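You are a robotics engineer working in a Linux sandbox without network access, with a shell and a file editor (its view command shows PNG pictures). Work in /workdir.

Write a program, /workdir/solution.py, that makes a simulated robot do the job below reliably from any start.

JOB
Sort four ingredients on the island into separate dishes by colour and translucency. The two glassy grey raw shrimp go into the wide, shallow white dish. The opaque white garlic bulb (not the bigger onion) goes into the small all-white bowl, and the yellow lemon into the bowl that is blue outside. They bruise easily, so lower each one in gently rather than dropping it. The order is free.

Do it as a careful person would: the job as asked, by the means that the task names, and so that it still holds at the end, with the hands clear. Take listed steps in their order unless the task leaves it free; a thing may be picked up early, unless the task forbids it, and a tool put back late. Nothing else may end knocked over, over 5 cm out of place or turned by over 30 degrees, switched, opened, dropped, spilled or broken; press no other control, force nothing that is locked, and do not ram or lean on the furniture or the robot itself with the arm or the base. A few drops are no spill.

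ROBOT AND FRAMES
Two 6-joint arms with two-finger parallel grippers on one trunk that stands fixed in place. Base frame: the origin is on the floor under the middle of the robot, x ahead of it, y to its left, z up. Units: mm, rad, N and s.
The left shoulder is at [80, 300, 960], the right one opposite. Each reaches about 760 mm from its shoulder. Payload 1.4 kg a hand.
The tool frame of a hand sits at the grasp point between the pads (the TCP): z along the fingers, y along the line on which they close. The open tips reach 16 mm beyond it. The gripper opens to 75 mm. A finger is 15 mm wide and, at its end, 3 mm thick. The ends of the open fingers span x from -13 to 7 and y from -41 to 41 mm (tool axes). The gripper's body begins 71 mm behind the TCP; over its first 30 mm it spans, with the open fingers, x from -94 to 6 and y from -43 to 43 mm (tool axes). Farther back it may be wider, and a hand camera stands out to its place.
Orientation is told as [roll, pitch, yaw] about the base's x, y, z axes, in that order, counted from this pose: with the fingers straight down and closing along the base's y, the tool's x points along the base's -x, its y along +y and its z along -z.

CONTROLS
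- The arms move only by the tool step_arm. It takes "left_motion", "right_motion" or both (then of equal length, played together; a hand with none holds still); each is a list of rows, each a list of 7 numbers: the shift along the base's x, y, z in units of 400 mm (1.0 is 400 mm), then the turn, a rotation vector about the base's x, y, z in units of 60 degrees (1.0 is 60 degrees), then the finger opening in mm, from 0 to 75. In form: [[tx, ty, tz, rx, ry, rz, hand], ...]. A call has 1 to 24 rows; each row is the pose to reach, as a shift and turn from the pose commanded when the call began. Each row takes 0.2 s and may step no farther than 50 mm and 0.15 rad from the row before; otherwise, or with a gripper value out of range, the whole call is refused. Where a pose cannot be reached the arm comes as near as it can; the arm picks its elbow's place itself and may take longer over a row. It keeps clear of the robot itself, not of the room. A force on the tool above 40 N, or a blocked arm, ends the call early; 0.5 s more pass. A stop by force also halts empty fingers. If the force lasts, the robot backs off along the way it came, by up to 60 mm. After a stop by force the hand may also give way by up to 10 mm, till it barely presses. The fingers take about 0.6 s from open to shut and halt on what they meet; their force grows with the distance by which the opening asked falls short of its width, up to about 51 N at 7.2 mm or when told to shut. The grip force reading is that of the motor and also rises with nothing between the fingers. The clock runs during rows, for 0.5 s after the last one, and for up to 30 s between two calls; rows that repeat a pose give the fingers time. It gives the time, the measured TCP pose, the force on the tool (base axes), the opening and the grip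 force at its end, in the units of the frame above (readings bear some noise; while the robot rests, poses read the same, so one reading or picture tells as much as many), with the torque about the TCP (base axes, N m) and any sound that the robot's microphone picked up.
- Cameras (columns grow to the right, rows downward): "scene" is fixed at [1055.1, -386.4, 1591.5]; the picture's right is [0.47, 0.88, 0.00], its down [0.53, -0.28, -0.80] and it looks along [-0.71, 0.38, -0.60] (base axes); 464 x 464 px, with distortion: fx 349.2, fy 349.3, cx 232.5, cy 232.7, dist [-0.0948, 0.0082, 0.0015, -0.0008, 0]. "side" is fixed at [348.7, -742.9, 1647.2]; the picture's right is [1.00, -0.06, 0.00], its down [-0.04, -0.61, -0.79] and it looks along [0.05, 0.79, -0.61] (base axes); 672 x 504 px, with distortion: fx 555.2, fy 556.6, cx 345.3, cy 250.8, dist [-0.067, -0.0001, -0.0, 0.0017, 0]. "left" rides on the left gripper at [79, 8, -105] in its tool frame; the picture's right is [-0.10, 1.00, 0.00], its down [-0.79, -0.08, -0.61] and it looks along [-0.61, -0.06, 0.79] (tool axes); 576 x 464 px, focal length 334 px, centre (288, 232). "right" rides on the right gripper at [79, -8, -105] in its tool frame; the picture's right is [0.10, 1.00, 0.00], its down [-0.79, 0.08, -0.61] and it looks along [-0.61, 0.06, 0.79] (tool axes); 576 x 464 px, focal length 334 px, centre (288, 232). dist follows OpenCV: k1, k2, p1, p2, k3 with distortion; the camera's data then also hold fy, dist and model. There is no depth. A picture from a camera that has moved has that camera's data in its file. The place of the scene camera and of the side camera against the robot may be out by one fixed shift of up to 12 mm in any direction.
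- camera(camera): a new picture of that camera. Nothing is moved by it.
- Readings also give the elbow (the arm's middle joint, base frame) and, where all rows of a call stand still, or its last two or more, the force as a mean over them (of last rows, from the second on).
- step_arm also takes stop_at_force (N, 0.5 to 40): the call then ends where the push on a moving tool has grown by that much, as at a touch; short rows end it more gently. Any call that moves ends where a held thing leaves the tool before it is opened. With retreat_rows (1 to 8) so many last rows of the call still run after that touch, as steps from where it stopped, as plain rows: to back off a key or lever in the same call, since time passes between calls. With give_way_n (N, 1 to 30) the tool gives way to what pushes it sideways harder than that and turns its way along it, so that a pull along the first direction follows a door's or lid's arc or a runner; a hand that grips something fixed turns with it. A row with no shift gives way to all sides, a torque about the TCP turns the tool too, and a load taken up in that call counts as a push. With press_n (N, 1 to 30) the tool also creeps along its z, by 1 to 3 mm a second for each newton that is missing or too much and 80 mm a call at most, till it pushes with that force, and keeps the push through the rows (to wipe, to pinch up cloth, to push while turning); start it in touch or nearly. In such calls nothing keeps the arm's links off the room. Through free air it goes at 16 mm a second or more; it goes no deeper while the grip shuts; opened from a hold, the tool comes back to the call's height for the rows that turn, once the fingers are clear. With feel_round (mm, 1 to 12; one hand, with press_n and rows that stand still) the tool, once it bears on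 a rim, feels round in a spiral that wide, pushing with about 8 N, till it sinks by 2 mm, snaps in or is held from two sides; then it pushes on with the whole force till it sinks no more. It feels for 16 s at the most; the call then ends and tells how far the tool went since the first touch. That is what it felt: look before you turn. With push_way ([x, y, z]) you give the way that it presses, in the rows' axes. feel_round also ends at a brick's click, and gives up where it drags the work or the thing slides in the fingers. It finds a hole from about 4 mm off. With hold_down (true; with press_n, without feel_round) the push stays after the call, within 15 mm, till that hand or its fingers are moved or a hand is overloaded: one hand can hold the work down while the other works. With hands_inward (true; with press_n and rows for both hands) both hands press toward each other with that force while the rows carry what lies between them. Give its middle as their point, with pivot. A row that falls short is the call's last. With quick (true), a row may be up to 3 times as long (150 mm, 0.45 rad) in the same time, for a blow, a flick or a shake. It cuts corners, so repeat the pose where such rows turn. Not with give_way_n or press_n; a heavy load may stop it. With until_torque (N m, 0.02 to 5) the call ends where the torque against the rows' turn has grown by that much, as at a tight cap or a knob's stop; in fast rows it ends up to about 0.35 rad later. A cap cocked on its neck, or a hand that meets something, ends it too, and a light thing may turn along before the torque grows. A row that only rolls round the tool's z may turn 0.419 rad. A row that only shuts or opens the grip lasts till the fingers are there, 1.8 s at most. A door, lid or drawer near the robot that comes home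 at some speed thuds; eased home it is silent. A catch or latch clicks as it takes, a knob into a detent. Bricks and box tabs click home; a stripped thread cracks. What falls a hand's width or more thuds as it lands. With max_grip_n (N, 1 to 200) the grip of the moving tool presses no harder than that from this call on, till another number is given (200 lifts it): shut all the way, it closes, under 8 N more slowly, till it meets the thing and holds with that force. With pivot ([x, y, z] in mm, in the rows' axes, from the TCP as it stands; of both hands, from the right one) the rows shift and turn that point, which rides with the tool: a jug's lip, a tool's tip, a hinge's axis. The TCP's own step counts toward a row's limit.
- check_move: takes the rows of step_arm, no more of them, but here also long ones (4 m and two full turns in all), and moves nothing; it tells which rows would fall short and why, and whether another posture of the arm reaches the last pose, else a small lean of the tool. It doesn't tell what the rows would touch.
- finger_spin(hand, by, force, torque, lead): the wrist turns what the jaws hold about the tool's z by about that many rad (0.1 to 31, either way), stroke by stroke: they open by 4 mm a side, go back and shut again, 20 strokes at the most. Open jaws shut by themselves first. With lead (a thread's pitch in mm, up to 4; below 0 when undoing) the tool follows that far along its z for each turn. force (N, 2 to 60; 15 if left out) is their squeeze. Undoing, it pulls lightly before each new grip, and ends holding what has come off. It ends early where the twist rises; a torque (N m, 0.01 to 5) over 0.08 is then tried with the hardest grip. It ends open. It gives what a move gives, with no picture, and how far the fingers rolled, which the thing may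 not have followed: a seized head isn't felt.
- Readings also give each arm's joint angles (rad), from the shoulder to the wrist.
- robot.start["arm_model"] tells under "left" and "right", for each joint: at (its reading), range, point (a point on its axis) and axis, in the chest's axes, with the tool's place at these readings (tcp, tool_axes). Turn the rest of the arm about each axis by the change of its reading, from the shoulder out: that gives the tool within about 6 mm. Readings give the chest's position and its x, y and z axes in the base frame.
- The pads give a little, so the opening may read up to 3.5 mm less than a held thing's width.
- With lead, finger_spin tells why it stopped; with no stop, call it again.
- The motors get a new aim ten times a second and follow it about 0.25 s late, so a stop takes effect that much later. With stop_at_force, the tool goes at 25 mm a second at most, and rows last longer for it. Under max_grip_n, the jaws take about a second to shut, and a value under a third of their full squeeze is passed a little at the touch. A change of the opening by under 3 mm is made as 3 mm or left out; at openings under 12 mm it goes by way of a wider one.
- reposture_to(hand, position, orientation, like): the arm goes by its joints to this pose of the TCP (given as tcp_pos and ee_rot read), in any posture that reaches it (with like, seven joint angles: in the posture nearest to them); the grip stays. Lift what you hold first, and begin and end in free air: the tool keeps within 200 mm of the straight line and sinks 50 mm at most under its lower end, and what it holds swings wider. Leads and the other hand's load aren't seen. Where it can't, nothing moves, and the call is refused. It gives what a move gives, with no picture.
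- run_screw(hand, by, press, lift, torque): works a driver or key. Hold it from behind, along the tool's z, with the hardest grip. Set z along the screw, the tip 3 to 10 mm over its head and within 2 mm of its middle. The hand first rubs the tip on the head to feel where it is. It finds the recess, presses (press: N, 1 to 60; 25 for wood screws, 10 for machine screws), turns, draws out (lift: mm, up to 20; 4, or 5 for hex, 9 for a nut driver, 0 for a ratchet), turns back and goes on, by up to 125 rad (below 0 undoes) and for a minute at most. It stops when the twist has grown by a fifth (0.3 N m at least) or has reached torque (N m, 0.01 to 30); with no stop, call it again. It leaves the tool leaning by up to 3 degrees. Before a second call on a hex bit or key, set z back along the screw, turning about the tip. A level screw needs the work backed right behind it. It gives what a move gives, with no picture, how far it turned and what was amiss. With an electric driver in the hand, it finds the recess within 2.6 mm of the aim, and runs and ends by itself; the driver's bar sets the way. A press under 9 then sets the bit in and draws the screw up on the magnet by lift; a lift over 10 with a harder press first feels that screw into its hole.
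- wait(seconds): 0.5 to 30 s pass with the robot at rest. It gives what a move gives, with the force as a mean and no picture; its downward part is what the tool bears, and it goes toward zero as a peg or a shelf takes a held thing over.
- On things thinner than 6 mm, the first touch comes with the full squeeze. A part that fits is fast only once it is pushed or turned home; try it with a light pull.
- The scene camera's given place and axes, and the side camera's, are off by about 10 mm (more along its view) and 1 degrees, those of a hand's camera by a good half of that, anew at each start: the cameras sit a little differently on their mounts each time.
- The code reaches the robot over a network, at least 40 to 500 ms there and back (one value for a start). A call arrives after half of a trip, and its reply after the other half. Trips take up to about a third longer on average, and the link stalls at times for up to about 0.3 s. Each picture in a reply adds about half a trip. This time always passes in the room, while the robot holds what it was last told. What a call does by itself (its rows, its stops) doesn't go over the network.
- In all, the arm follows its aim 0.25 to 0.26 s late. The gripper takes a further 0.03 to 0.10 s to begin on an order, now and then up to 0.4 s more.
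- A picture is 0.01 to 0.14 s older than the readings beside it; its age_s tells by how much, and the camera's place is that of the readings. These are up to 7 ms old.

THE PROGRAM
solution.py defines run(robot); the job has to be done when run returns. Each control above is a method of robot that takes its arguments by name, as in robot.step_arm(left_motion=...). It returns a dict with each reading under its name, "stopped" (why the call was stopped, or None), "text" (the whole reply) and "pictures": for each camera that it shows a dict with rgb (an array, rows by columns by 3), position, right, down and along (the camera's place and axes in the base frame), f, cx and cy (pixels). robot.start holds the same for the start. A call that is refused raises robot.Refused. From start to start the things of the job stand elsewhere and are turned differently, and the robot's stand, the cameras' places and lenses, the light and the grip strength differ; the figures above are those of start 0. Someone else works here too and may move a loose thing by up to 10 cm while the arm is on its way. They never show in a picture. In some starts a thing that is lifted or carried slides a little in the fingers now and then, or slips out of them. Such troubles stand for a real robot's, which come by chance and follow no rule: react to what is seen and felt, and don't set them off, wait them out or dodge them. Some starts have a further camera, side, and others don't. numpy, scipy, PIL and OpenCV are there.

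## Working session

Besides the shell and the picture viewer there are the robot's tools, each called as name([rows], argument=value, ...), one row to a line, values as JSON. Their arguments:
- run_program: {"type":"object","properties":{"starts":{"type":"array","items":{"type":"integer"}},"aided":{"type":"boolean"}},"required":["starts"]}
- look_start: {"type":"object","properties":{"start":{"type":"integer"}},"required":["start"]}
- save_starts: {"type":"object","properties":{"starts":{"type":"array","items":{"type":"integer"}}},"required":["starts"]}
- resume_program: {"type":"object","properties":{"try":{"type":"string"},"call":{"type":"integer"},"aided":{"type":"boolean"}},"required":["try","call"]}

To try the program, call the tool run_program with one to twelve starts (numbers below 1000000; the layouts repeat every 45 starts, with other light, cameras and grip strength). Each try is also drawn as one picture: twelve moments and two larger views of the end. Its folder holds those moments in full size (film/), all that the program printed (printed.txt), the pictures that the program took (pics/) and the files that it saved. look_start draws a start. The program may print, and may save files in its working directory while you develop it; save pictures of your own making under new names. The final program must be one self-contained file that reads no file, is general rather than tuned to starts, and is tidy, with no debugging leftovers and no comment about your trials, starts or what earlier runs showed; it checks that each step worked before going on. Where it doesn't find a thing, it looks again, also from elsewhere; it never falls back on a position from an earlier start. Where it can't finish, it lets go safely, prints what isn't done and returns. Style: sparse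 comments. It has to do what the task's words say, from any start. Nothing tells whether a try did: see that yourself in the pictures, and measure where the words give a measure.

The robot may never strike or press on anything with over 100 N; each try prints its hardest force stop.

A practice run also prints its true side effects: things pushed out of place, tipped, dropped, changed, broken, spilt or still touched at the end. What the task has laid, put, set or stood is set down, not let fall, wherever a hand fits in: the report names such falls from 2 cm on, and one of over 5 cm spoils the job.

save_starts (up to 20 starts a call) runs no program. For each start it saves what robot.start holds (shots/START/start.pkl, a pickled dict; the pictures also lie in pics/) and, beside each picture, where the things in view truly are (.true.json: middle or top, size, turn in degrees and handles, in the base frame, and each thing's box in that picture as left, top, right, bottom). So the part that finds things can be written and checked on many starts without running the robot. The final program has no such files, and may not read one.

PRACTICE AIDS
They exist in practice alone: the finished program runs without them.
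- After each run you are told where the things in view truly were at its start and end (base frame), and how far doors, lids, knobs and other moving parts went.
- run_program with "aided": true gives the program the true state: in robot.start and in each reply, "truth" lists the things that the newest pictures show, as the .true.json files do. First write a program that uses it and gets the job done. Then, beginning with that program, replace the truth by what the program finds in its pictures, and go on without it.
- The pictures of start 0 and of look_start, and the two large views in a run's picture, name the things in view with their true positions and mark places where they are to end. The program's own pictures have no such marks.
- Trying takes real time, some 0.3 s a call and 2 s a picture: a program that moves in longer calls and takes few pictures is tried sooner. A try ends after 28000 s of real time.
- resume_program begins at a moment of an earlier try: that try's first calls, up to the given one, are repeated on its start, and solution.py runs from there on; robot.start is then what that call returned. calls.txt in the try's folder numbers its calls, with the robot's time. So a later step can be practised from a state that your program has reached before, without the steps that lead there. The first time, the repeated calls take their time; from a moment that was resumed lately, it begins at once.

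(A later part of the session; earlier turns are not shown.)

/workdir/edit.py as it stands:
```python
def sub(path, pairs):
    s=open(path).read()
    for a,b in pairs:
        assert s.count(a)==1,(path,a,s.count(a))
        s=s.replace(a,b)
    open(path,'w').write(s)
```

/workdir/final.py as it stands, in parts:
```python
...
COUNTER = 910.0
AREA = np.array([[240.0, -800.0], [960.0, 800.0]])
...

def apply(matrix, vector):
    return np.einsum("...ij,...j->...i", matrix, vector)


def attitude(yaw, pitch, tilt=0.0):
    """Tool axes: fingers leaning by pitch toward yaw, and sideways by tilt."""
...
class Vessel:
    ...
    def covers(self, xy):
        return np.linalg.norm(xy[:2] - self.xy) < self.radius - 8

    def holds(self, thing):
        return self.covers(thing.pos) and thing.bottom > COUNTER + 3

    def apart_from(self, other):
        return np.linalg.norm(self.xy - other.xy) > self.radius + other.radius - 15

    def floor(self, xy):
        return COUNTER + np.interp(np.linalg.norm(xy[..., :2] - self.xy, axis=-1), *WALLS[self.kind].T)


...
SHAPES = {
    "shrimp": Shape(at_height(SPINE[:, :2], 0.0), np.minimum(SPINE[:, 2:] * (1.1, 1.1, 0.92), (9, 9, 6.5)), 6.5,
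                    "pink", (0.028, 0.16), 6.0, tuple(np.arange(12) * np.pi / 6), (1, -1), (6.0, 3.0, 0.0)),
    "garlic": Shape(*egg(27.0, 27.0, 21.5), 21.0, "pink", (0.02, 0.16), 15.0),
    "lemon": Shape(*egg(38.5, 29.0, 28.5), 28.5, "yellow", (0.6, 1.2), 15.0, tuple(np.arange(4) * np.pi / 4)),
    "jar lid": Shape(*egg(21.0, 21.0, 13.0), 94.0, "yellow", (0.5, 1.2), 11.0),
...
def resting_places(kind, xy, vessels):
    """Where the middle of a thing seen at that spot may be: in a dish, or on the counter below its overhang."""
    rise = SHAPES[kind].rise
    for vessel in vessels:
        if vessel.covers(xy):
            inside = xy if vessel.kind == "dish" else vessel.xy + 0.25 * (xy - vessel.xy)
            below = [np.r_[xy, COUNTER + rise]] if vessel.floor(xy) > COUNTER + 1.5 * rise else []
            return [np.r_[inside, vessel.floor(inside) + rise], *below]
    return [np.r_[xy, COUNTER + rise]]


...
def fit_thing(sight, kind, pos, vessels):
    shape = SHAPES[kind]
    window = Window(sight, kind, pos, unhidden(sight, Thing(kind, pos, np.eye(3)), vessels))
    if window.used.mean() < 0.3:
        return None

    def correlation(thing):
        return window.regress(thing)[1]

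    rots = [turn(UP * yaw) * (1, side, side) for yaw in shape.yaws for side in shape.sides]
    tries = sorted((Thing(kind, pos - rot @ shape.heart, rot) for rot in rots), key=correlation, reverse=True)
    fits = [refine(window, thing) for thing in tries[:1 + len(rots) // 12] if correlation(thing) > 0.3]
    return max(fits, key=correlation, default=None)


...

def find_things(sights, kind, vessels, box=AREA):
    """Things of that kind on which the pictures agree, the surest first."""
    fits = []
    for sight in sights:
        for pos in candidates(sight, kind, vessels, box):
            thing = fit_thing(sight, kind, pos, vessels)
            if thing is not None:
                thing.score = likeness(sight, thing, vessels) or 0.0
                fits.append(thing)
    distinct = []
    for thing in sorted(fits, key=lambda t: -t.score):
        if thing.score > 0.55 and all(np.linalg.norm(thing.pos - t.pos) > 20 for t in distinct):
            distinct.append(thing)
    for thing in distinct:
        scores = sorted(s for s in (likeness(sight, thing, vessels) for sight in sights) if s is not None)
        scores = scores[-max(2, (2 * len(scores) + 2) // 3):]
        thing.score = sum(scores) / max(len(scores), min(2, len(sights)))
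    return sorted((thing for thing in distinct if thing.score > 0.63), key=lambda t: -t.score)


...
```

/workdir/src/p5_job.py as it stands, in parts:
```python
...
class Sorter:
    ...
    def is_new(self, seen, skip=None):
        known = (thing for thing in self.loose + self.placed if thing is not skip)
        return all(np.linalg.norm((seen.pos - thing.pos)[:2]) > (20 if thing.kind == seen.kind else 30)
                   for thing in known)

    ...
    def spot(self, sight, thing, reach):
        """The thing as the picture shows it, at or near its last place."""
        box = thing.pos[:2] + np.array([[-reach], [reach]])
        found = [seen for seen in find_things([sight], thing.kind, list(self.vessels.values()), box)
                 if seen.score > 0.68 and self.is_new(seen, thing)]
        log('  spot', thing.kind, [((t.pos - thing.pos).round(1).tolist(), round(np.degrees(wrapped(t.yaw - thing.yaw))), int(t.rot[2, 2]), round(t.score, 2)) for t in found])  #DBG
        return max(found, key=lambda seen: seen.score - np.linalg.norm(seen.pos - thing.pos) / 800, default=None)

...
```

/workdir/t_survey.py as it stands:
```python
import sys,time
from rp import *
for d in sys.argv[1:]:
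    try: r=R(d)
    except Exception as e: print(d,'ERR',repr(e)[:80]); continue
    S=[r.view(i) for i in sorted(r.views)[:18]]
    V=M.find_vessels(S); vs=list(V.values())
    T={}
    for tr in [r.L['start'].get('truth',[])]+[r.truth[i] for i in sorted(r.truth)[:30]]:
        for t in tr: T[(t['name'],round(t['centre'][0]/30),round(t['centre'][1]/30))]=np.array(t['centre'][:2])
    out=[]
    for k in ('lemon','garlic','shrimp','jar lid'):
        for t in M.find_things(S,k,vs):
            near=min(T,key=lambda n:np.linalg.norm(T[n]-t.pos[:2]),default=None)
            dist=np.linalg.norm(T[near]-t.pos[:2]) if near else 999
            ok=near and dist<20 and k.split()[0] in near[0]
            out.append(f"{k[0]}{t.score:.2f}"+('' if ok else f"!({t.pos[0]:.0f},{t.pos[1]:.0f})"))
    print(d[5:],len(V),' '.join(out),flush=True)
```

View /workdir/view/a.png

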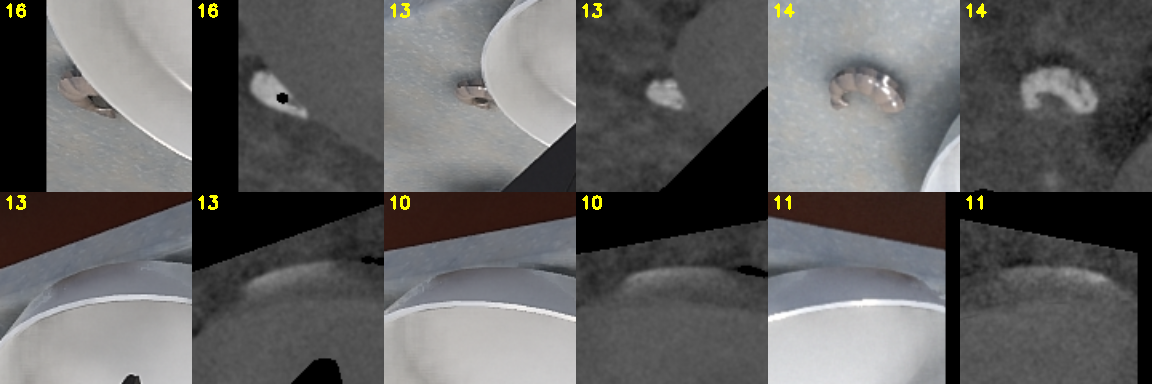

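```bash
cd /workdir && python3 - <<'E'
from edit import sub
sub('src/p1_geom.py',[('''def apply(matrix, vector):
    return np.einsum("...ij,...j->...i", matrix, vector)


''','')])
sub('src/p2_find.py',[
("""    def apart_from(self, other):
""","""    def excludes(self, xy, kind):
        \"\"\"Whether the dish leaves no room on the counter for such a thing there.\"\"\"
        return self.covers(xy) and self.floor(xy) < COUNTER + 1.5 * SHAPES[kind].rise

    def apart_from(self, other):
"""),
("""            below = [np.r_[xy, COUNTER + rise]] if vessel.floor(xy) > COUNTER + 1.5 * rise else []
""","""            below = [] if vessel.excludes(xy, kind) else [np.r_[xy, COUNTER + rise]]
"""),
("""    return max(fits, key=correlation, default=None)
""","""    possible = (thing for thing in fits if all(v.holds(thing) or not v.excludes(thing.pos, kind) for v in vessels))
    return max(possible, key=correlation, default=None)
"""),
("""def find_things(sights, kind, vessels, box=AREA):
""","""def best_of_each_place(things, least, count):
    kept = []
    for thing in sorted(things, key=lambda t: -t.score):
        if thing.score > least and sum(np.linalg.norm(thing.pos - other.pos) < 20 for other in kept) < count:
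            kept.append(thing)
    return kept


def find_things(sights, kind, vessels, box=AREA):
"""),
("""    distinct = []
    for thing in sorted(fits, key=lambda t: -t.score):
        if thing.score > 0.55 and all(np.linalg.norm(thing.pos - t.pos) > 20 for t in distinct):
            distinct.append(thing)
    for thing in distinct:
""","""    fits = best_of_each_place(fits, 0.55, 3)
    for thing in fits:
"""),
("""    return sorted((thing for thing in distinct if thing.score > 0.63), key=lambda t: -t.score)
""","""    return best_of_each_place(fits, 0.63, 1)
""")])
E
./build.sh; grep -n "apply(" final.py; (timeout 560 python3 t_survey.py runs/019* runs/020* runs/022* | sed 's/ j0[^ ]*//g' > /tmp/s1.txt &  timeout 560 python3 t_survey.py runs/010_start4[5-9] runs/010_start5* runs/010_start6* runs/015* | sed 's/ j0[^ ]*//g' > /tmp/s2.txt; wait); cat /tmp/s1.txt /tmp/s2.txt
```

```text
019_start70 3 l0.95 g0.91 s0.93 s0.93
019_start71 3 l0.97 g0.87 s0.93 s0.90
019_start72 3 l0.95 g0.88 s0.91 s0.89
019_start73 3 l0.97 g0.93 s0.92 s0.90
019_start74 3 l0.96 g0.89 s0.92 s0.91
019_start75 3 l0.95 g0.90 s0.90 s0.87
020_start76 3 l0.96 g0.92 s0.92 s0.89
020_start77 3 l0.98 g0.89 s0.90 s0.88
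020_start78 3 l0.97 g0.87 s0.93 s0.87
020_start79 3 l0.97 g0.92 s0.92 s0.89
020_start80 3 l0.96 g0.86 s0.93 s0.93
020_start81 3 l0.96 g0.93 s0.91 s0.89
020_start82 3 l0.95 g0.87 s0.92 s0.86
020_start83 3 l0.97 g0.91 s0.93 s0.90
020_start84 3 l0.97 g0.91 s0.92 s0.91
020_start85 3 l0.96 g0.92 s0.91 s0.90
022_start83 3 l0.97 g0.91 s0.93 s0.90
022_start86 3 l0.95 g0.89 s0.89 s0.89
022_start87 3 l0.94 g0.89 s0.90 s0.88
022_start88 3 l0.98 g0.90 s0.92 s0.88
022_start89 3 l0.96 g0.93 s0.94 s0.90
022_start90 3 l0.97 g0.90 s0.92 s0.91
022_start91 3 l0.95 g0.90 s0.90 s0.89
022_start92 3 l0.96 g0.91 s0.93 s0.91
runs/010_start46 ERR FileNotFoundError(2, 'No such file or directory')
010_start47 3 l0.95 g0.87 s0.89 s0.86
010_start49 3 l0.97 g0.92 s0.91 s0.91
010_start52 3 l0.98 g0.89 s0.92 s0.92
010_start53 3 l0.96 g0.90 s0.94 s0.93
010_start54 3 l0.97 g0.90 s0.92 s0.89
010_start55 3 l0.97 g0.92 s0.90 s0.90
runs/010_start57 ERR FileNotFoundError(2, 'No such file or directory')
010_start58 3 l0.96 l0.68!(638,-562) g0.91 s0.92 s0.89
010_start60 3 l0.97 g0.91 s0.94 s0.85
runs/010_start61 ERR FileNotFoundError(2, 'No such file or directory')
runs/010_start63 ERR FileNotFoundError(2, 'No such file or directory')
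015_start66 3 l0.98 g0.91 s0.89 s0.87
015_start67 3 l0.93 g0.92 s0.90 s0.89
015_start68 3 l0.97 g0.86 s0.94 s0.81
015_start69 3 l0.97 g0.92 s0.93 s0.88
```

```bash
cd /workdir && python3 - <<'E'
from edit import sub
sub('src/p2_find.py',[("best_of_each_place(fits, 0.63, 1)","best_of_each_place(fits, 0.68, 1)")])
sub('src/p5_job.py',[("""                 if seen.score > 0.68 and self.is_new(seen, thing)]""","""                 if self.is_new(seen, thing)]""")])
E
./build.sh; cp dev_solution.py solution.py; echo '{"drop":0.55}' > dev.json; python3 -c "import main"
```

```text
(no output)
```

run_program(starts=[93,94,95,97,98], aided=true)

```text
start 93: the program ran to its end; ended at 231 s after 127 calls; force stops 0; side effects: shrimp was dropped, not set down; shrimp was dropped, not set down; picture: runs/023_start93/film.png
truly, at the start (base frame, mm): garlic bulb middle [494.0, -432.0, 936.0], turned -44.0 degrees; cereal bowl middle [561.0, -282.0, 944.0], turned -162.0 degrees; lemon middle [362.0, 274.0, 938.0], turned -94.0 degrees; cereal bowl middle [585.0, 200.0, 944.0], turned -30.0 degrees; peeled shrimp middle [382.0, -283.0, 916.0], turned -88.0 degrees; shrimp dish middle [470.0, -50.0, 932.0], turned 180.0 degrees; peeled shrimp middle [410.0, 159.0, 916.0], turned 15.0 degrees; lid middle [460.0, -600.0, 1004.0], turned 90.0 degrees; lid middle [490.0, -530.0, 1004.0], turned 90.0 degrees; paprika jar middle [460.0, -600.0, 960.0], turned 90.0 degrees; oregano jar middle [490.0, -530.0, 960.0], turned 90.0 degrees; salt shaker middle [480.0, -670.0, 954.0], turned 90.0 degrees; pepper mill middle [430.0, -750.0, 1000.0], turned 90.0 degrees; bamboo chopping board middle [621.0, 522.0, 915.0], turned 93.0 degrees; hot sauce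 bottle middle [450.0, -850.0, 1001.0], turned 90.0 degrees; lid middle [450.0, -850.0, 1087.0], turned 90.0 degrees
truly, at the end (base frame, mm): garlic bulb middle [566.0, -281.0, 944.0], turned -50.0 degrees; cereal bowl middle [561.0, -282.0, 944.0], turned -162.0 degrees; lemon middle [586.0, 196.0, 946.0], turned -5.0 degrees; cereal bowl middle [585.0, 200.0, 944.0], turned -30.0 degrees; peeled shrimp middle [424.0, -59.0, 921.0], turned -116.0 degrees; shrimp dish middle [470.0, -50.0, 932.0], turned 180.0 degrees; peeled shrimp middle [437.0, -9.0, 919.0], turned 8.0 degrees; lid middle [490.0, -530.0, 1004.0], turned 90.0 degrees; oregano jar middle [490.0, -530.0, 960.0], turned 90.0 degrees; lid middle [460.0, -600.0, 1004.0], turned 90.0 degrees; paprika jar middle [460.0, -600.0, 960.0], turned 90.0 degrees; salt shaker middle [480.0, -670.0, 954.0], turned 90.0 degrees; bamboo chopping board middle [621.0, 522.0, 915.0], turned 93.0 degrees
truly, parts that move: heat dial turns from 0 (shut) to 180 (open) degrees: 0 at the start, 0 to 0 on the way, 0 at the end; kitchen timer's dial turns from 0 (shut) to 355 (open) degrees: 0 at the start, 0 to 0 on the way, 0 at the end
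121 SETBACK HARNESS DROP

start 94: the program ran to its end; ended at 325 s after 160 calls; force stops 0; side effects: shrimp was dropped, not set down; picture: runs/023_start94/film.png
truly, at the start (base frame, mm): garlic bulb middle [362.0, -233.0, 936.0], turned -82.0 degrees; cereal bowl middle [645.0, -100.0, 944.0], turned 97.0 degrees; lemon middle [369.0, 523.0, 938.0], turned -179.0 degrees; cereal bowl middle [707.0, 465.0, 944.0], turned -165.0 degrees; peeled shrimp middle [476.0, 11.0, 916.0], turned 31.0 degrees; shrimp dish middle [502.0, 201.0, 932.0], turned 8.0 degrees; peeled shrimp middle [460.0, 429.0, 916.0], turned -141.0 degrees; pepper mill middle [430.0, -500.0, 1000.0], turned 90.0 degrees; lid middle [460.0, -350.0, 1004.0], turned 90.0 degrees; paprika jar middle [460.0, -350.0, 960.0], turned 90.0 degrees; salt shaker middle [480.0, -420.0, 954.0], turned 90.0 degrees; hot sauce bottle middle [450.0, -600.0, 1001.0], turned 90.0 degrees; lid middle [450.0, -600.0, 1087.0], turned 90.0 degrees; lid middle [490.0, -280.0, 1004.0], turned 90.0 degrees; oregano jar middle [490.0, -280.0, 960.0], turned 90.0 degrees; kitchen roll middle [430.0, -810.0, 1025.0], turned 90.0 degrees
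truly, at the end (base frame, mm): garlic bulb middle [665.0, -91.0, 947.0], turned -52.0 degrees; cereal bowl middle [645.0, -98.0, 944.0], turned 98.0 degrees; lemon middle [728.0, 477.0, 949.0], turned -154.0 degrees; cereal bowl middle [707.0, 465.0, 944.0], turned -165.0 degrees; peeled shrimp middle [430.0, 193.0, 921.0], turned 61.0 degrees; shrimp dish middle [502.0, 201.0, 932.0], turned 8.0 degrees; peeled shrimp middle [502.0, 234.0, 921.0], turned -170.0 degrees; lid middle [460.0, -350.0, 1004.0], turned 90.0 degrees; paprika jar middle [460.0, -350.0, 960.0], turned 90.0 degrees; lid middle [490.0, -280.0, 1004.0], turned 90.0 degrees; pepper mill middle [430.0, -500.0, 1000.0], turned 90.0 degrees; oregano jar middle [490.0, -280.0, 960.0], turned 90.0 degrees; salt shaker middle [480.0, -420.0, 954.0], turned 90.0 degrees; lid middle [450.0, -600.0, 1087.0], turned 90.0 degrees; hot sauce bottle middle [450.0, -600.0, 1001.0], turned 90.0 degrees
truly, parts that move: heat dial turns from 0 (shut) to 180 (open) degrees: 0 at the start, 0 to 0 on the way, 0 at the end; kitchen timer's dial turns from 0 (shut) to 355 (open) degrees: 0 at the start, 0 to 0 on the way, 0 at the end
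44 SETBACK HARNESS DROP
48 NOTE left outside lemon [374. 555. 938.]
62 SETBACK HARNESS DROP
65 NOTE left outside garlic [ 539. -160.  931.]
78 SETBACK HARNESS DROP

start 95: the program ran to its end; ended at 416 s after 236 calls; force stops 0; side effects: none; picture: runs/023_start95/film.png
truly, at the start (base frame, mm): garlic bulb middle [393.0, -123.0, 936.0], turned 102.0 degrees; cereal bowl middle [570.0, 19.0, 944.0], turned 68.0 degrees; lemon middle [341.0, 565.0, 938.0], turned 130.0 degrees; cereal bowl middle [676.0, 415.0, 944.0], turned -154.0 degrees; peeled shrimp middle [407.0, -47.0, 916.0], turned 80.0 degrees; shrimp dish middle [420.0, 250.0, 932.0], turned 180.0 degrees; peeled shrimp middle [407.0, 447.0, 916.0], turned 63.0 degrees; pepper mill middle [380.0, -450.0, 1000.0], turned 90.0 degrees; hot sauce bottle middle [400.0, -550.0, 1001.0], turned 90.0 degrees; lid middle [400.0, -550.0, 1087.0], turned 90.0 degrees; salt shaker middle [430.0, -370.0, 954.0], turned 90.0 degrees; lid middle [410.0, -300.0, 1004.0], turned 90.0 degrees; paprika jar middle [410.0, -300.0, 960.0], turned 90.0 degrees; lid middle [440.0, -230.0, 1004.0], turned 90.0 degrees; oregano jar middle [440.0, -230.0, 960.0], turned 90.0 degrees; kitchen roll middle [380.0, -760.0, 1025.0], turned 90.0 degrees
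truly, at the end (base frame, mm): garlic bulb middle [566.0, 29.0, 939.0], turned -129.0 degrees; cereal bowl middle [570.0, 19.0, 944.0], turned 68.0 degrees; lemon middle [679.0, 413.0, 946.0], turned 19.0 degrees; cereal bowl middle [676.0, 415.0, 944.0], turned -154.0 degrees; peeled shrimp middle [458.0, 247.0, 921.0], turned 66.0 degrees; shrimp dish middle [420.0, 250.0, 932.0], turned 180.0 degrees; peeled shrimp middle [419.0, 286.0, 921.0], turned 63.0 degrees; lid middle [410.0, -300.0, 1004.0], turned 90.0 degrees; pepper mill middle [380.0, -450.0, 1000.0], turned 90.0 degrees; paprika jar middle [410.0, -300.0, 960.0], turned 90.0 degrees; salt shaker middle [430.0, -370.0, 954.0], turned 90.0 degrees; lid middle [440.0, -230.0, 1004.0], turned 90.0 degrees; oregano jar middle [440.0, -230.0, 960.0], turned 90.0 degrees; lid middle [400.0, -550.0, 1087.0], turned 90.0 degrees; hot sauce bottle middle [400.0, -550.0, 1001.0], turned 90.0 degrees; glass lid middle [665.0, -320.0, 949.0], turned 115.0 degrees
truly, parts that move: heat dial turns from 0 (shut) to 180 (open) degrees: 0 at the start, 0 to 0 on the way, 0 at the end; kitchen timer's dial turns from 0 (shut) to 355 (open) degrees: 0 at the start, 0 to 0 on the way, 0 at the end
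54 NOTE left outside lemon [562. 452. 938.]
68 SETBACK HARNESS DROP
73 NOTE left outside garlic [ 449. -114.  931.]
129 SETBACK HARNESS DROP
134 NOTE left outside lemon [540. 443. 938.]
177 SETBACK the lemon does not stay in place
198 SETBACK the lemon does not stay in place
211 SETBACK stopped in row 3 (left hand): the held thing left the tool; the comman
215 NOTE left outside lemon [540. 439. 938.]

start 97: the program ran to its end; ended at 268 s after 145 calls; force stops 0; side effects: none; picture: runs/023_start97/film.png
truly, at the start (base frame, mm): garlic bulb middle [493.0, -202.0, 936.0], turned -137.0 degrees; cereal bowl middle [662.0, -209.0, 944.0], turned -176.0 degrees; lemon middle [498.0, 343.0, 938.0], turned 94.0 degrees; cereal bowl middle [678.0, 269.0, 944.0], turned -2.0 degrees; peeled shrimp middle [403.0, -250.0, 916.0], turned -101.0 degrees; shrimp dish middle [520.0, 50.0, 932.0], turned 180.0 degrees; peeled shrimp middle [452.0, 205.0, 916.0], turned -28.0 degrees; oregano jar middle [540.0, -430.0, 960.0], turned 90.0 degrees; paprika jar middle [510.0, -500.0, 960.0], turned 90.0 degrees; lid middle [540.0, -430.0, 1004.0], turned 90.0 degrees; lid middle [510.0, -500.0, 1004.0], turned 90.0 degrees; salt shaker middle [530.0, -570.0, 954.0], turned 90.0 degrees; pepper mill middle [480.0, -650.0, 1000.0], turned 90.0 degrees
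truly, at the end (base frame, mm): garlic bulb middle [680.0, -207.0, 947.0], turned -142.0 degrees; cereal bowl middle [662.0, -209.0, 944.0], turned -176.0 degrees; lemon middle [695.0, 262.0, 949.0], turned 4.0 degrees; cereal bowl middle [678.0, 269.0, 944.0], turned -2.0 degrees; peeled shrimp middle [503.0, 9.0, 919.0], turned -158.0 degrees; shrimp dish middle [520.0, 50.0, 932.0], turned -180.0 degrees; peeled shrimp middle [523.0, 88.0, 921.0], turned 7.0 degrees; lid middle [540.0, -430.0, 1004.0], turned 90.0 degrees; lid middle [510.0, -500.0, 1004.0], turned 90.0 degrees; oregano jar middle [540.0, -430.0, 960.0], turned 90.0 degrees; paprika jar middle [510.0, -500.0, 960.0], turned 90.0 degrees; salt shaker middle [530.0, -570.0, 954.0], turned 90.0 degrees; pepper mill middle [480.0, -650.0, 1000.0], turned 90.0 degrees
truly, parts that move: kitchen timer's dial turns from 0 (shut) to 355 (open) degrees: 0 at the start, 0 to 0 on the way, 0 at the end; heat dial turns from 0 (shut) to 180 (open) degrees: 0 at the start, 0 to 0 on the way, 0 at the end
95 SETBACK HARNESS DROP
99 NOTE left outside shrimp [ 560. -158.  916.]

start 98: the program ran to its end; ended at 268 s after 146 calls; force stops 0; side effects: shrimp was dropped, not set down; shrimp was dropped, not set down; picture: runs/023_start98/film.png
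truly, at the start (base frame, mm): garlic bulb middle [482.0, -272.0, 936.0], turned 103.0 degrees; cereal bowl middle [597.0, -140.0, 944.0], turned -93.0 degrees; lemon middle [374.0, 529.0, 938.0], turned 24.0 degrees; cereal bowl middle [723.0, 304.0, 944.0], turned -93.0 degrees; peeled shrimp middle [445.0, -132.0, 916.0], turned -86.0 degrees; shrimp dish middle [519.0, 81.0, 932.0], turned 173.0 degrees; peeled shrimp middle [480.0, 255.0, 916.0], turned -89.0 degrees; lid middle [460.0, -450.0, 1004.0], turned 90.0 degrees; paprika jar middle [460.0, -450.0, 960.0], turned 90.0 degrees; pepper mill middle [430.0, -600.0, 1000.0], turned 90.0 degrees; salt shaker middle [480.0, -520.0, 954.0], turned 90.0 degrees; lid middle [490.0, -380.0, 1004.0], turned 90.0 degrees; oregano jar middle [490.0, -380.0, 960.0], turned 90.0 degrees; hot sauce bottle middle [450.0, -700.0, 1001.0], turned 90.0 degrees
truly, at the end (base frame, mm): garlic bulb middle [609.0, -135.0, 945.0], turned 123.0 degrees; cereal bowl middle [597.0, -140.0, 944.0], turned -93.0 degrees; lemon middle [738.0, 298.0, 948.0], turned 2.0 degrees; cereal bowl middle [723.0, 304.0, 944.0], turned -93.0 degrees; peeled shrimp middle [477.0, 32.0, 921.0], turned 125.0 degrees; shrimp dish middle [519.0, 81.0, 932.0], turned 173.0 degrees; peeled shrimp middle [552.0, 107.0, 919.0], turned -100.0 degrees; lid middle [460.0, -450.0, 1004.0], turned 90.0 degrees; lid middle [490.0, -380.0, 1004.0], turned 90.0 degrees; paprika jar middle [460.0, -450.0, 960.0], turned 90.0 degrees; oregano jar middle [490.0, -380.0, 960.0], turned 90.0 degrees; salt shaker middle [480.0, -520.0, 954.0], turned 90.0 degrees; pepper mill middle [430.0, -600.0, 1000.0], turned 90.0 degrees; hot sauce bottle middle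 [450.0, -700.0, 1001.0], turned 90.0 degrees
truly, parts that move: kitchen timer's dial turns from 0 (shut) to 355 (open) degrees: 0 at the start, 0 to 0 on the way, 0 at the end; heat dial turns from 0 (shut) to 180 (open) degrees: 0 at the start, 0 to 0 on the way, 0 at the end
71 SETBACK HARNESS DROP
75 NOTE left outside garlic [ 488. -261.  931.]
120 SETBACK HARNESS DROP
```

```bash
cd /workdir && for s in 93 98; do echo == $s; awk '$1>=76' runs/023_start$s/log.txt | grep -v "crept" | cut -c1-150 | sed 's/np.float64//g; s/array//g' | grep -v "^ *[0-9]* *[0-9.]* *grip" ; done
```

```text
== 93
 76 135.4   drive r 4 [ 545.5 -283.3 1034.4] miss [ 0.2 -0.2 -5.6] F [6.7, 0.7, 3.6] gap 64.0 0.1 
 77 137.4   drive r 7 [ 420.7 -282.1 1109. ] miss [ 4.8 -2.8 -1. ] F [3.7, 0.0, 3.2] gap 75.0 0.0 
 78 137.4   spot garlic [([3.4, 1.1, 0.0], -2, 0, (0.83))]
 78 137.4   left garlic [ 562. -282.  939.]
 78 137.4 == shrimp right [ 382. -286.  916.]
 79 140.8   drive r 9 [ 363.1 -291.4 1040. ] miss [ 3.2 -2.4  0. ] F [5.4, 0.1, 2.9] gap 75.0 0.0 
 80 140.8   spot shrimp [([0.0, -1.8, 0.0], 1, 0, (0.91))]
 81 143.7   drive r 5 [ 380.4 -302.3  960.3] miss [-0.3 -0.   2.5] F [-2.1, 1.3, -1.4] gap 51.8 0.1 
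 82 143.7   spot shrimp [([-0.1, -0.4, 0.0], 1, 0, (0.9))]
 83 146.9   drive r 8 [ 382.9 -301.7  933.6] miss [-0.  -0.8  3.7] F [0.5, -0.4, 1.3] gap 36.0 0.2 
 84 148.1   drive r 3 [ 383.3 -301.3  929.4] miss [ 0.4 -1.1  4. ] F [-0.9, 0.4, 1.1] gap 36.0 0.0 
 85 149.2   drive r 3 [ 384.  -301.1  927.9] miss [ 1.3 -1.2  4.6] F [-0.6, -0.4, 2.0] gap 36.0 0.1 
 86 150.4   drive r 3 [ 383.9 -301.1  927.4] miss [ 1.8 -1.5  5.2] F [-0.3, -0.9, 1.4] gap 36.0 0.0 
 87 151.6   drive r 3 [ 383.8 -301.1  926.1] miss [ 2.3 -1.8  4.8] F [-0.1, -0.6, 1.9] gap 36.0 0.0 
 88 154.0   drive r 3 [ 382.6 -300.4  925.7] miss [ 1.2 -1.1  4.3] F [-1.7, -0.2, 1.2] gap 18.7 4.7 
 89 156.5   drive r 7 [ 380.6 -301.9  953.6] miss [-0.4  0.8 -4.3] F [0.2, 0.2, -1.0] gap 18.1 6.5 
 90 160.2   drive r 15 [ 402.9  -84.2 1028.7] miss [-1.9 -1.8  1.7] F [1.5, -0.4, 1.0] gap 18.1 7.5 
 91 160.2   slide 1.0
 91 160.2   rim [ 0.4 -2.6] 0.66
 91 160.2   release [ 448.6 -108.1  935. ] [-20.  -40.   15.5] [ 0. -8. 31.] 1.1
 93 167.4   drive r 6 [ 438.9 -105.6  993.9] miss [-4.2  5.1  6. ] F [1.8, 1.2, 0.8] gap 11.9 0.1 HARNESS DROP
 93 167.4 SETBACK carry HARNESS DROP
 94 168.6   drive r 3 [ 438.9 -105.6  993.8] miss [ 0.   0.  -0.1] F [2.2, 1.4, 1.8] gap 11.9 0.1 
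 95 170.5   drive r 6 [ 437.7 -108.2 1032.5] miss [ 1.8 -1.1 -7.5] F [6.6, 4.5, 3.8] gap 11.9 0.2 
 96 172.1   drive r 5 [ 408.4  -87.7 1021.3] miss [ 3.2 -3.1 -5.7] F [7.4, 5.1, 3.7] gap 11.9 0.0 
 97 172.1   slide 0.0
 97 172.1   rim [ 1.2 -0. ] 0.6
 97 172.1   release [ 449.8 -108.1  935. ] [-20.  -40.   15.5] [ 0. -8. 31.] 1.1
 98 175.0   drive r 6 [ 444.4 -111.6  989.3] miss [ 0.1 -0.8  1.4] F [-2.4, -0.3, -0.6] gap 11.9 0.0 
 99 175.0   slide 0.0
100 178.5   drive r 11 [ 450.4 -109.5  942.8] miss [ 0.9 -1.3  4. ] F [-3.2, -0.5, -0.6] gap 11.9 0.1 
101 179.7   drive r 3 [ 450.3 -109.6  938.1] miss [ 1.2 -2.2  4. ] F [-0.9, 0.0, 1.2] gap 11.9 0.1 
102 180.9   drive r 3 [ 450.8 -109.2  937.3] miss [ 2.1 -2.7  5.2] F [-0.6, 0.4, 0.1] gap 11.9 0.0 
103 182.3   drive r 3 [ 450.8 -109.2  937.2] miss [ 2.1 -2.7  5.1] F [-1.8, -0.2, 1.0] gap 23.9 0.1 
104 184.5   drive r 8 [ 445.2 -113.   980.5] miss [ 0.9 -2.3 -7.4] F [2.1, 1.4, -0.5] gap 23.9 0.0 
105 186.1   drive r 5 [ 445.6 -114.7 1029.6] miss [  2.9  -0.4 -10.4] F [-2.1, -0.4, -2.8] gap 23.9 0.1 
106 188.3   drive r 8 [ 327.9 -156.6 1107.8] miss [ 6.9 -1.3 -2.2] F [3.7, 0.5, 2.6] gap 74.6 0.1 
107 188.3   spot shrimp [([-31.2, 32.1, 0.0], -13, 1, (0.93))]
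107 188.3   left shrimp [422. -65. 922.]
107 188.3 == shrimp left [413. 159. 916.]
108 192.1   drive r 10 [ 261.8 -342.1 1078.7] miss [ 1.8 -2.1 -1.3] F [3.1, 0.9, 4.2] gap 74.6 0.0 
109 195.1   drive l 12 [ 389.5  163.7 1039.4] miss [-2.1  2.7 -0.6] F [-3.9, 1.5, -4.6] gap 74.9 0.1 
110 195.1   spot shrimp [([-1.9, -2.0, 0.0], 15, 0, (0.92))]
111 197.9   drive l 5 [418.8 163.6 961.6] miss [0.3 0.  3.7] F [3.9, -3.2, 3.3] gap 53.9 0.1 
112 199.1   drive l 3 [417.5 164.  957.2] miss [-0.8  0.5  1.6] F [-7.3, 2.2, -2.8] gap 35.9 0.0 
113 199.1   spot shrimp [([-0.3, 0.0, 0.0], -3, 0, (0.91))]
114 202.5   drive l 7 [421.4 162.  935.2] miss [0.7 0.2 5.3] F [-0.5, 0.0, 1.3] gap 35.9 0.1 
115 203.7   drive l 3 [421.2 162.4 928.6] miss [0.9 0.9 4.2] F [-1.0, 0.2, 1.3] gap 35.9 0.1 
116 204.9   drive l 3 [420.7 162.3 926. ] miss [0.7 1.2 3.2] F [-2.6, 0.8, 0.5] gap 35.9 0.0 
117 207.6   drive l 3 [420.8 162.5 925.6] miss [0.8 1.4 2.8] F [-1.0, -0.4, 1.3] gap 18.0 6.6 
118 209.6   drive l 7 [416.6 164.8 950.8] miss [-1.9  1.5 -7. ] F [-2.7, 0.8, -2.6] gap 18.0 6.7 
120 217.8   drive l 13 [ 411.   -11.8 1028.9] miss [-1.5  3.2  1.9] F [-3.7, 3.9, -2.5] gap 11.7 0.1 HARNESS DROP
120 217.8 SETBACK carry HARNESS DROP
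121 218.9   drive l 3 [ 411.   -11.8 1029. ] miss [ 0.  -0.   0.1] F [-2.4, 3.4, -2.2] gap 11.7 0.0 
121 218.9 SETBACK HARNESS DROP
122 220.3   drive l 3 [ 411.   -11.9 1029. ] miss [ 0.  -0.1  0.1] F [-3.2, 1.8, -3.1] gap 26.7 0.0 
123 222.6   drive l 8 [ 297.4   69.2 1105.4] miss [ 4.7 -4.5 -4.6] F [2.7, -1.9, 2.6] gap 75.0 0.1 
124 222.6   spot shrimp []
125 225.9   drive l 7 [ 218.    71.1 1107.5] miss [ 1.9 -4.2 -2.5] F [1.3, -2.2, 2.2] gap 75.0 0.1 
126 225.9   spot shrimp [([47.2, 6.7, 0.0], -180, -1, (0.79))]
126 225.9   left shrimp [451. -12. 922.]
127 230.5   drive l 14 [ 259.5  336.6 1078. ] miss [-0.5 -3.4 -2. ] F [0.7, -1.8, -0.3] gap 75.0 0.1 
== 98
 76 140.0   drive r 9 [ 263.8 -338.7 1080.3] miss [3.8 1.3 0.3] F [1.7, 1.5, 2.9] gap 74.9 0.1 
 77 142.8   drive l 11 [ 451.9  243.9 1040.6] miss [-3.1  1.2  0.6] F [-7.2, 1.4, -4.7] gap 74.6 0.0 
 78 142.8   spot shrimp [([0.6, 0.0, 0.0], 2, 1, (0.94))]
 79 145.9   drive l 5 [485.6 240.6 960.2] miss [1.2 1.  2.4] F [-8.2, 2.1, -2.1] gap 44.6 0.0 
 80 145.9   spot shrimp [([0.7, 0.7, 0.0], 0, 0, (0.92))]
 81 149.1   drive l 8 [487.5 241.6 935. ] miss [ 0.6 -0.6  5. ] F [0.6, 0.6, 1.2] gap 35.6 0.0 
 82 150.3   drive l 3 [486.5 241.5 927.5] miss [ 0.  -1.2  3. ] F [1.4, -0.1, 1.5] gap 35.6 0.0 
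 83 151.5   drive l 3 [485.7 242.5 927.3] miss [-1.  -0.8  3.7] F [-3.3, 0.5, -0.3] gap 35.6 0.0 
 84 152.7   drive l 3 [485.6 242.5 926.7] miss [-1.7 -0.8  3.8] F [-4.2, 0.7, -1.0] gap 35.6 0.0 
 85 154.8   drive l 3 [487.8 243.  925.7] miss [ 0.4 -0.3  2.9] F [2.1, 1.7, 1.4] gap 18.5 5.2 
 86 156.8   drive l 7 [485.  241.5 957.7] miss [-0.1  1.2 -0.1] F [-5.7, 1.5, -3.2] gap 18.5 5.4 
 88 164.6   drive l 16 [ 464.8  126.4 1015.5] miss [  5.5  22.8 -11.5] F [0.1, -0.2, -1.7] gap 12.2 0.1 HARNESS DROP
 88 164.6 SETBACK carry HARNESS DROP
 89 166.3   drive l 3 [ 464.8  126.5 1015.6] miss [-0.   0.1  0.1] F [0.0, 0.4, -0.2] gap 11.9 0.1 
 90 168.4   drive l 5 [ 459.5  128.5 1041.9] miss [-0.2 -0.3  1.9] F [-6.9, 3.0, -5.6] gap 11.9 0.1 
 91 169.8   drive l 4 [ 459.8  103.5 1027.7] miss [ 0.5 -0.   0.7] F [5.2, -2.9, 2.6] gap 11.9 0.0 
 92 169.8   slide 0.0
 92 169.8   rim [-1.5  0. ] 0.71
 92 169.8   release [472.5 115.6 935. ] [-40.   40.   15.5] [  0.  -8. -25.] 2.6
 93 172.3   drive l 5 [466.2 117.9 995.4] miss [-0.9 -0.2  7.4] F [-5.1, 2.7, -2.1] gap 11.9 0.0 
 94 173.5   drive l 3 [467.  118.1 992.5] miss [-0.5 -0.2  8.9] F [3.0, -1.1, 0.8] gap 11.9 0.0 
 95 174.8   drive l 3 [466.1 118.5 987.6] miss [-1.5  0.2  6.7] F [-8.7, 3.1, -3.7] gap 11.9 0.1 
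 96 174.8   slide 0.0
 97 178.1   drive l 10 [471.9 115.4 947.5] miss [-0.5 -0.3  8.4] F [-6.6, 3.0, -2.0] gap 11.9 0.1 
 98 179.3   drive l 3 [473.2 115.3 943.1] miss [ 0.6 -0.7 11.5] F [-2.7, 0.3, 0.4] gap 11.9 0.0 
 99 180.5   drive l 3 [473.  115.  942.7] miss [ 0.1 -0.6  5.4] F [-2.8, 0.8, -1.1] gap 11.9 0.1 
100 181.8   drive l 3 [473.  114.9 942.7] miss [ 0.1 -0.7  5.4] F [2.2, -0.2, 1.4] gap 23.8 0.1 
101 184.1   drive l 8 [466.4 117.6 987.8] miss [-0.6 -0.5 -0.3] F [-7.8, 2.8, -4.8] gap 23.8 0.1 
102 185.9   drive l 6 [ 463.6  119.4 1036.5] miss [ 0.6  0.2 -3.5] F [-0.8, -0.7, -2.5] gap 23.8 0.1 
103 188.2   drive l 8 [ 339.5  172.4 1114.1] miss [ 3.7 -2.5  4.1] F [2.0, -0.6, 3.7] gap 74.9 0.2 
104 188.2   spot shrimp [([71.8, -13.3, 0.0], 78, -1, (0.94))]
104 188.2   left shrimp [555. 107. 922.]
104 188.2 == shrimp right [ 450. -132.  916.]
105 192.0   drive l 9 [ 262.3  340.8 1085.9] miss [2.3 0.8 5.9] F [3.9, -0.4, 4.0] gap 74.9 0.1 
106 195.3   drive r 13 [ 397.8 -230.5 1039.7] miss [-1.4 -0.3 -0.3] F [-3.1, -0.2, -1.2] gap 74.9 0.0 
107 195.3   spot garlic []
107 195.3   spot shrimp [([0.2, -2.0, 0.0], 1, 1, (0.9)), ([73.6, -105.6, 0.0], 67, -1, (0.69))]
108 198.8   drive r 7 [ 453.1 -155.1  960.6] miss [2.1 0.9 4.8] F [3.5, 1.0, 3.0] gap 47.9 0.0 
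109 199.9   drive r 3 [ 452.9 -154.5  956.8] miss [3.2 2.1 3.8] F [-1.0, -1.2, -0.6] gap 36.0 0.1 
110 199.9   spot garlic []
110 199.9   spot shrimp [([0.2, -1.1, 0.0], -1, 0, (0.82))]
111 203.1   drive r 7 [ 457.6 -146.3  934. ] miss [2.7 2.  4.5] F [-0.2, -0.6, 1.5] gap 36.0 0.0 
112 204.2   drive r 3 [ 456.2 -146.8  929.5] miss [2.8 2.1 5. ] F [0.7, 0.0, 2.5] gap 36.0 0.1 
113 205.4   drive r 3 [ 456.3 -146.3  928.4] miss [3.5 2.8 6.1] F [0.7, -0.4, 1.9] gap 36.0 0.1 
114 206.6   drive r 3 [ 456.5 -146.   927.7] miss [4.4 3.6 7. ] F [0.2, -0.7, 2.1] gap 36.0 0.4 
115 207.7   drive r 3 [ 455.6 -146.4  926.3] miss [4.3 3.9 6.8] F [0.4, 0.0, 1.5] gap 36.0 0.1 
116 209.9   drive r 3 [ 455.3 -147.   925.5] miss [4.  3.3 6. ] F [-1.3, -0.3, 1.9] gap 20.8 4.9 
117 211.9   drive r 7 [ 450.7 -154.3  946. ] miss [-0.1  2.9 -9.9] F [-0.1, 0.8, -3.4] gap 20.8 4.3 
119 220.0   drive r 14 [ 456.8   36.6 1029.7] miss [1.6 1.8 2.7] F [-3.6, -3.0, -2.6] gap 10.6 0.1 HARNESS DROP
119 220.0 SETBACK carry HARNESS DROP
120 221.2   drive r 3 [ 456.8   36.6 1029.7] miss [-0. -0.  0.] F [-2.5, -3.4, -1.3] gap 10.6 0.1 
120 221.2 SETBACK HARNESS DROP
121 223.0   drive r 3 [ 457.    36.3 1029.9] miss [ 0.2 -0.3  0.3] F [0.8, 0.9, 1.1] gap 25.7 0.0 
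122 225.2   drive r 8 [ 334.2  -49.5 1104. ] miss [ 3.2  2.7 -6. ] F [3.2, 1.8, 2.4] gap 74.9 0.0 
123 225.2   spot shrimp [([22.3, -13.8, 0.0], -145, 1, (0.93))]
123 225.2   left shrimp [479.  35. 922.]
123 225.2 == garlic right [ 488. -261.  931.]
124 229.4   drive r 11 [ 458.5 -251.2 1040. ] miss [-2.5  2.4  0. ] F [0.8, 0.8, 0.9] gap 74.9 0.1 
125 229.4   spot garlic [([1.6, -1.0, 0.0], 0, 1, (0.92))]
126 231.9   drive r 5 [ 476.6 -260.3  984.1] miss [-1.2  1.4  1.5] F [1.5, 1.1, 2.4] gap 74.9 0.0 
127 231.9   spot garlic [([-0.9, -0.6, 0.0], 0, 1, (0.89))]
128 235.6   drive r 11 [ 485.5 -260.4  938.2] miss [-0.   1.9  2.8] F [-0.6, 0.4, 1.2] gap 74.9 0.0 
129 236.8   drive r 3 [ 486.6 -261.8  934.3] miss [0.8 1.6 2.9] F [-2.0, 0.7, 1.1] gap 74.9 0.1 
130 238.0   drive r 3 [ 486.5 -262.5  931.7] miss [1.1 1.3 2. ] F [0.9, 0.2, 1.5] gap 74.9 0.0 
131 240.6   drive r 3 [ 486.  -263.   929.5] miss [ 0.6  0.8 -0.2] F [-1.2, 0.0, 0.2] gap 54.5 13.5 
132 242.9   drive r 9 [ 475.6 -262.7  969.1] miss [ -1.3  -0.4 -13.5] F [0.0, 0.5, -2.6] gap 54.5 13.8 
133 245.7   drive r 11 [ 560.9 -144.6 1049. ] miss [-2.4 -2.8 -3. ] F [-3.5, -2.0, -2.1] gap 54.5 13.9 
134 245.7   slide -2.0
134 245.7   rim [ 0.6 -1.5] 0.81
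134 245.7   release [ 604.4 -138.6  940.7] [ 3.8  1.1 32.9] [  0. -36.  17.] 2.6
135 248.5   drive r 5 [ 595.2 -138.3 1014.7] miss [-3.4  2.1 -2. ] F [-8.3, -2.7, -4.6] gap 54.5 14.2 
136 248.5   slide 1.0
137 252.9   drive r 15 [ 601.5 -137.3  944.7] miss [-2.8  1.1  0.2] F [1.4, 0.8, 1.3] gap 54.5 13.5 
138 254.0   drive r 3 [ 602.3 -137.1  942.1] miss [-3.7  2.   0.2] F [-8.0, -1.4, -1.6] gap 54.5 13.7 
139 255.2   drive r 3 [ 604.4 -138.3  942.2] miss [-2.7  1.7  1.3] F [1.0, 0.3, 0.9] gap 54.5 13.5 
140 256.4   drive r 3 [ 604.3 -138.4  941.2] miss [-2.7  1.7  1.4] F [0.7, 0.4, 1.1] gap 54.5 14.4 
141 257.8   drive r 3 [ 604.7 -138.2  941.4] miss [-2.3  1.8  1.6] F [-0.8, 0.1, 0.6] gap 63.4 0.0 
142 260.4   drive r 10 [ 598.8 -139.4 1005.8] miss [  0.3   0.7 -10.7] F [5.5, 1.4, 0.1] gap 63.4 0.1 
143 261.7   drive r 4 [ 590.9 -141.6 1034.1] miss [-0.2  0.2 -5.9] F [-5.2, -1.1, -4.1] gap 63.4 0.1 
144 263.9   drive r 8 [ 455.3 -176.7 1104.9] miss [ 4.  -0.4 -5.1] F [4.3, 0.9, 2.8] gap 74.9 0.1 
145 263.9   spot garlic [([5.7, 2.7, 0.0], -16, 1, (0.8))]
145 263.9   left garlic [ 612. -135.  939.]
146 267.9   drive r 12 [ 263.  -339.8 1076.7] miss [ 3.   0.2 -3.3] F [2.3, 0.6, 3.2] gap 74.9 0.0 
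```

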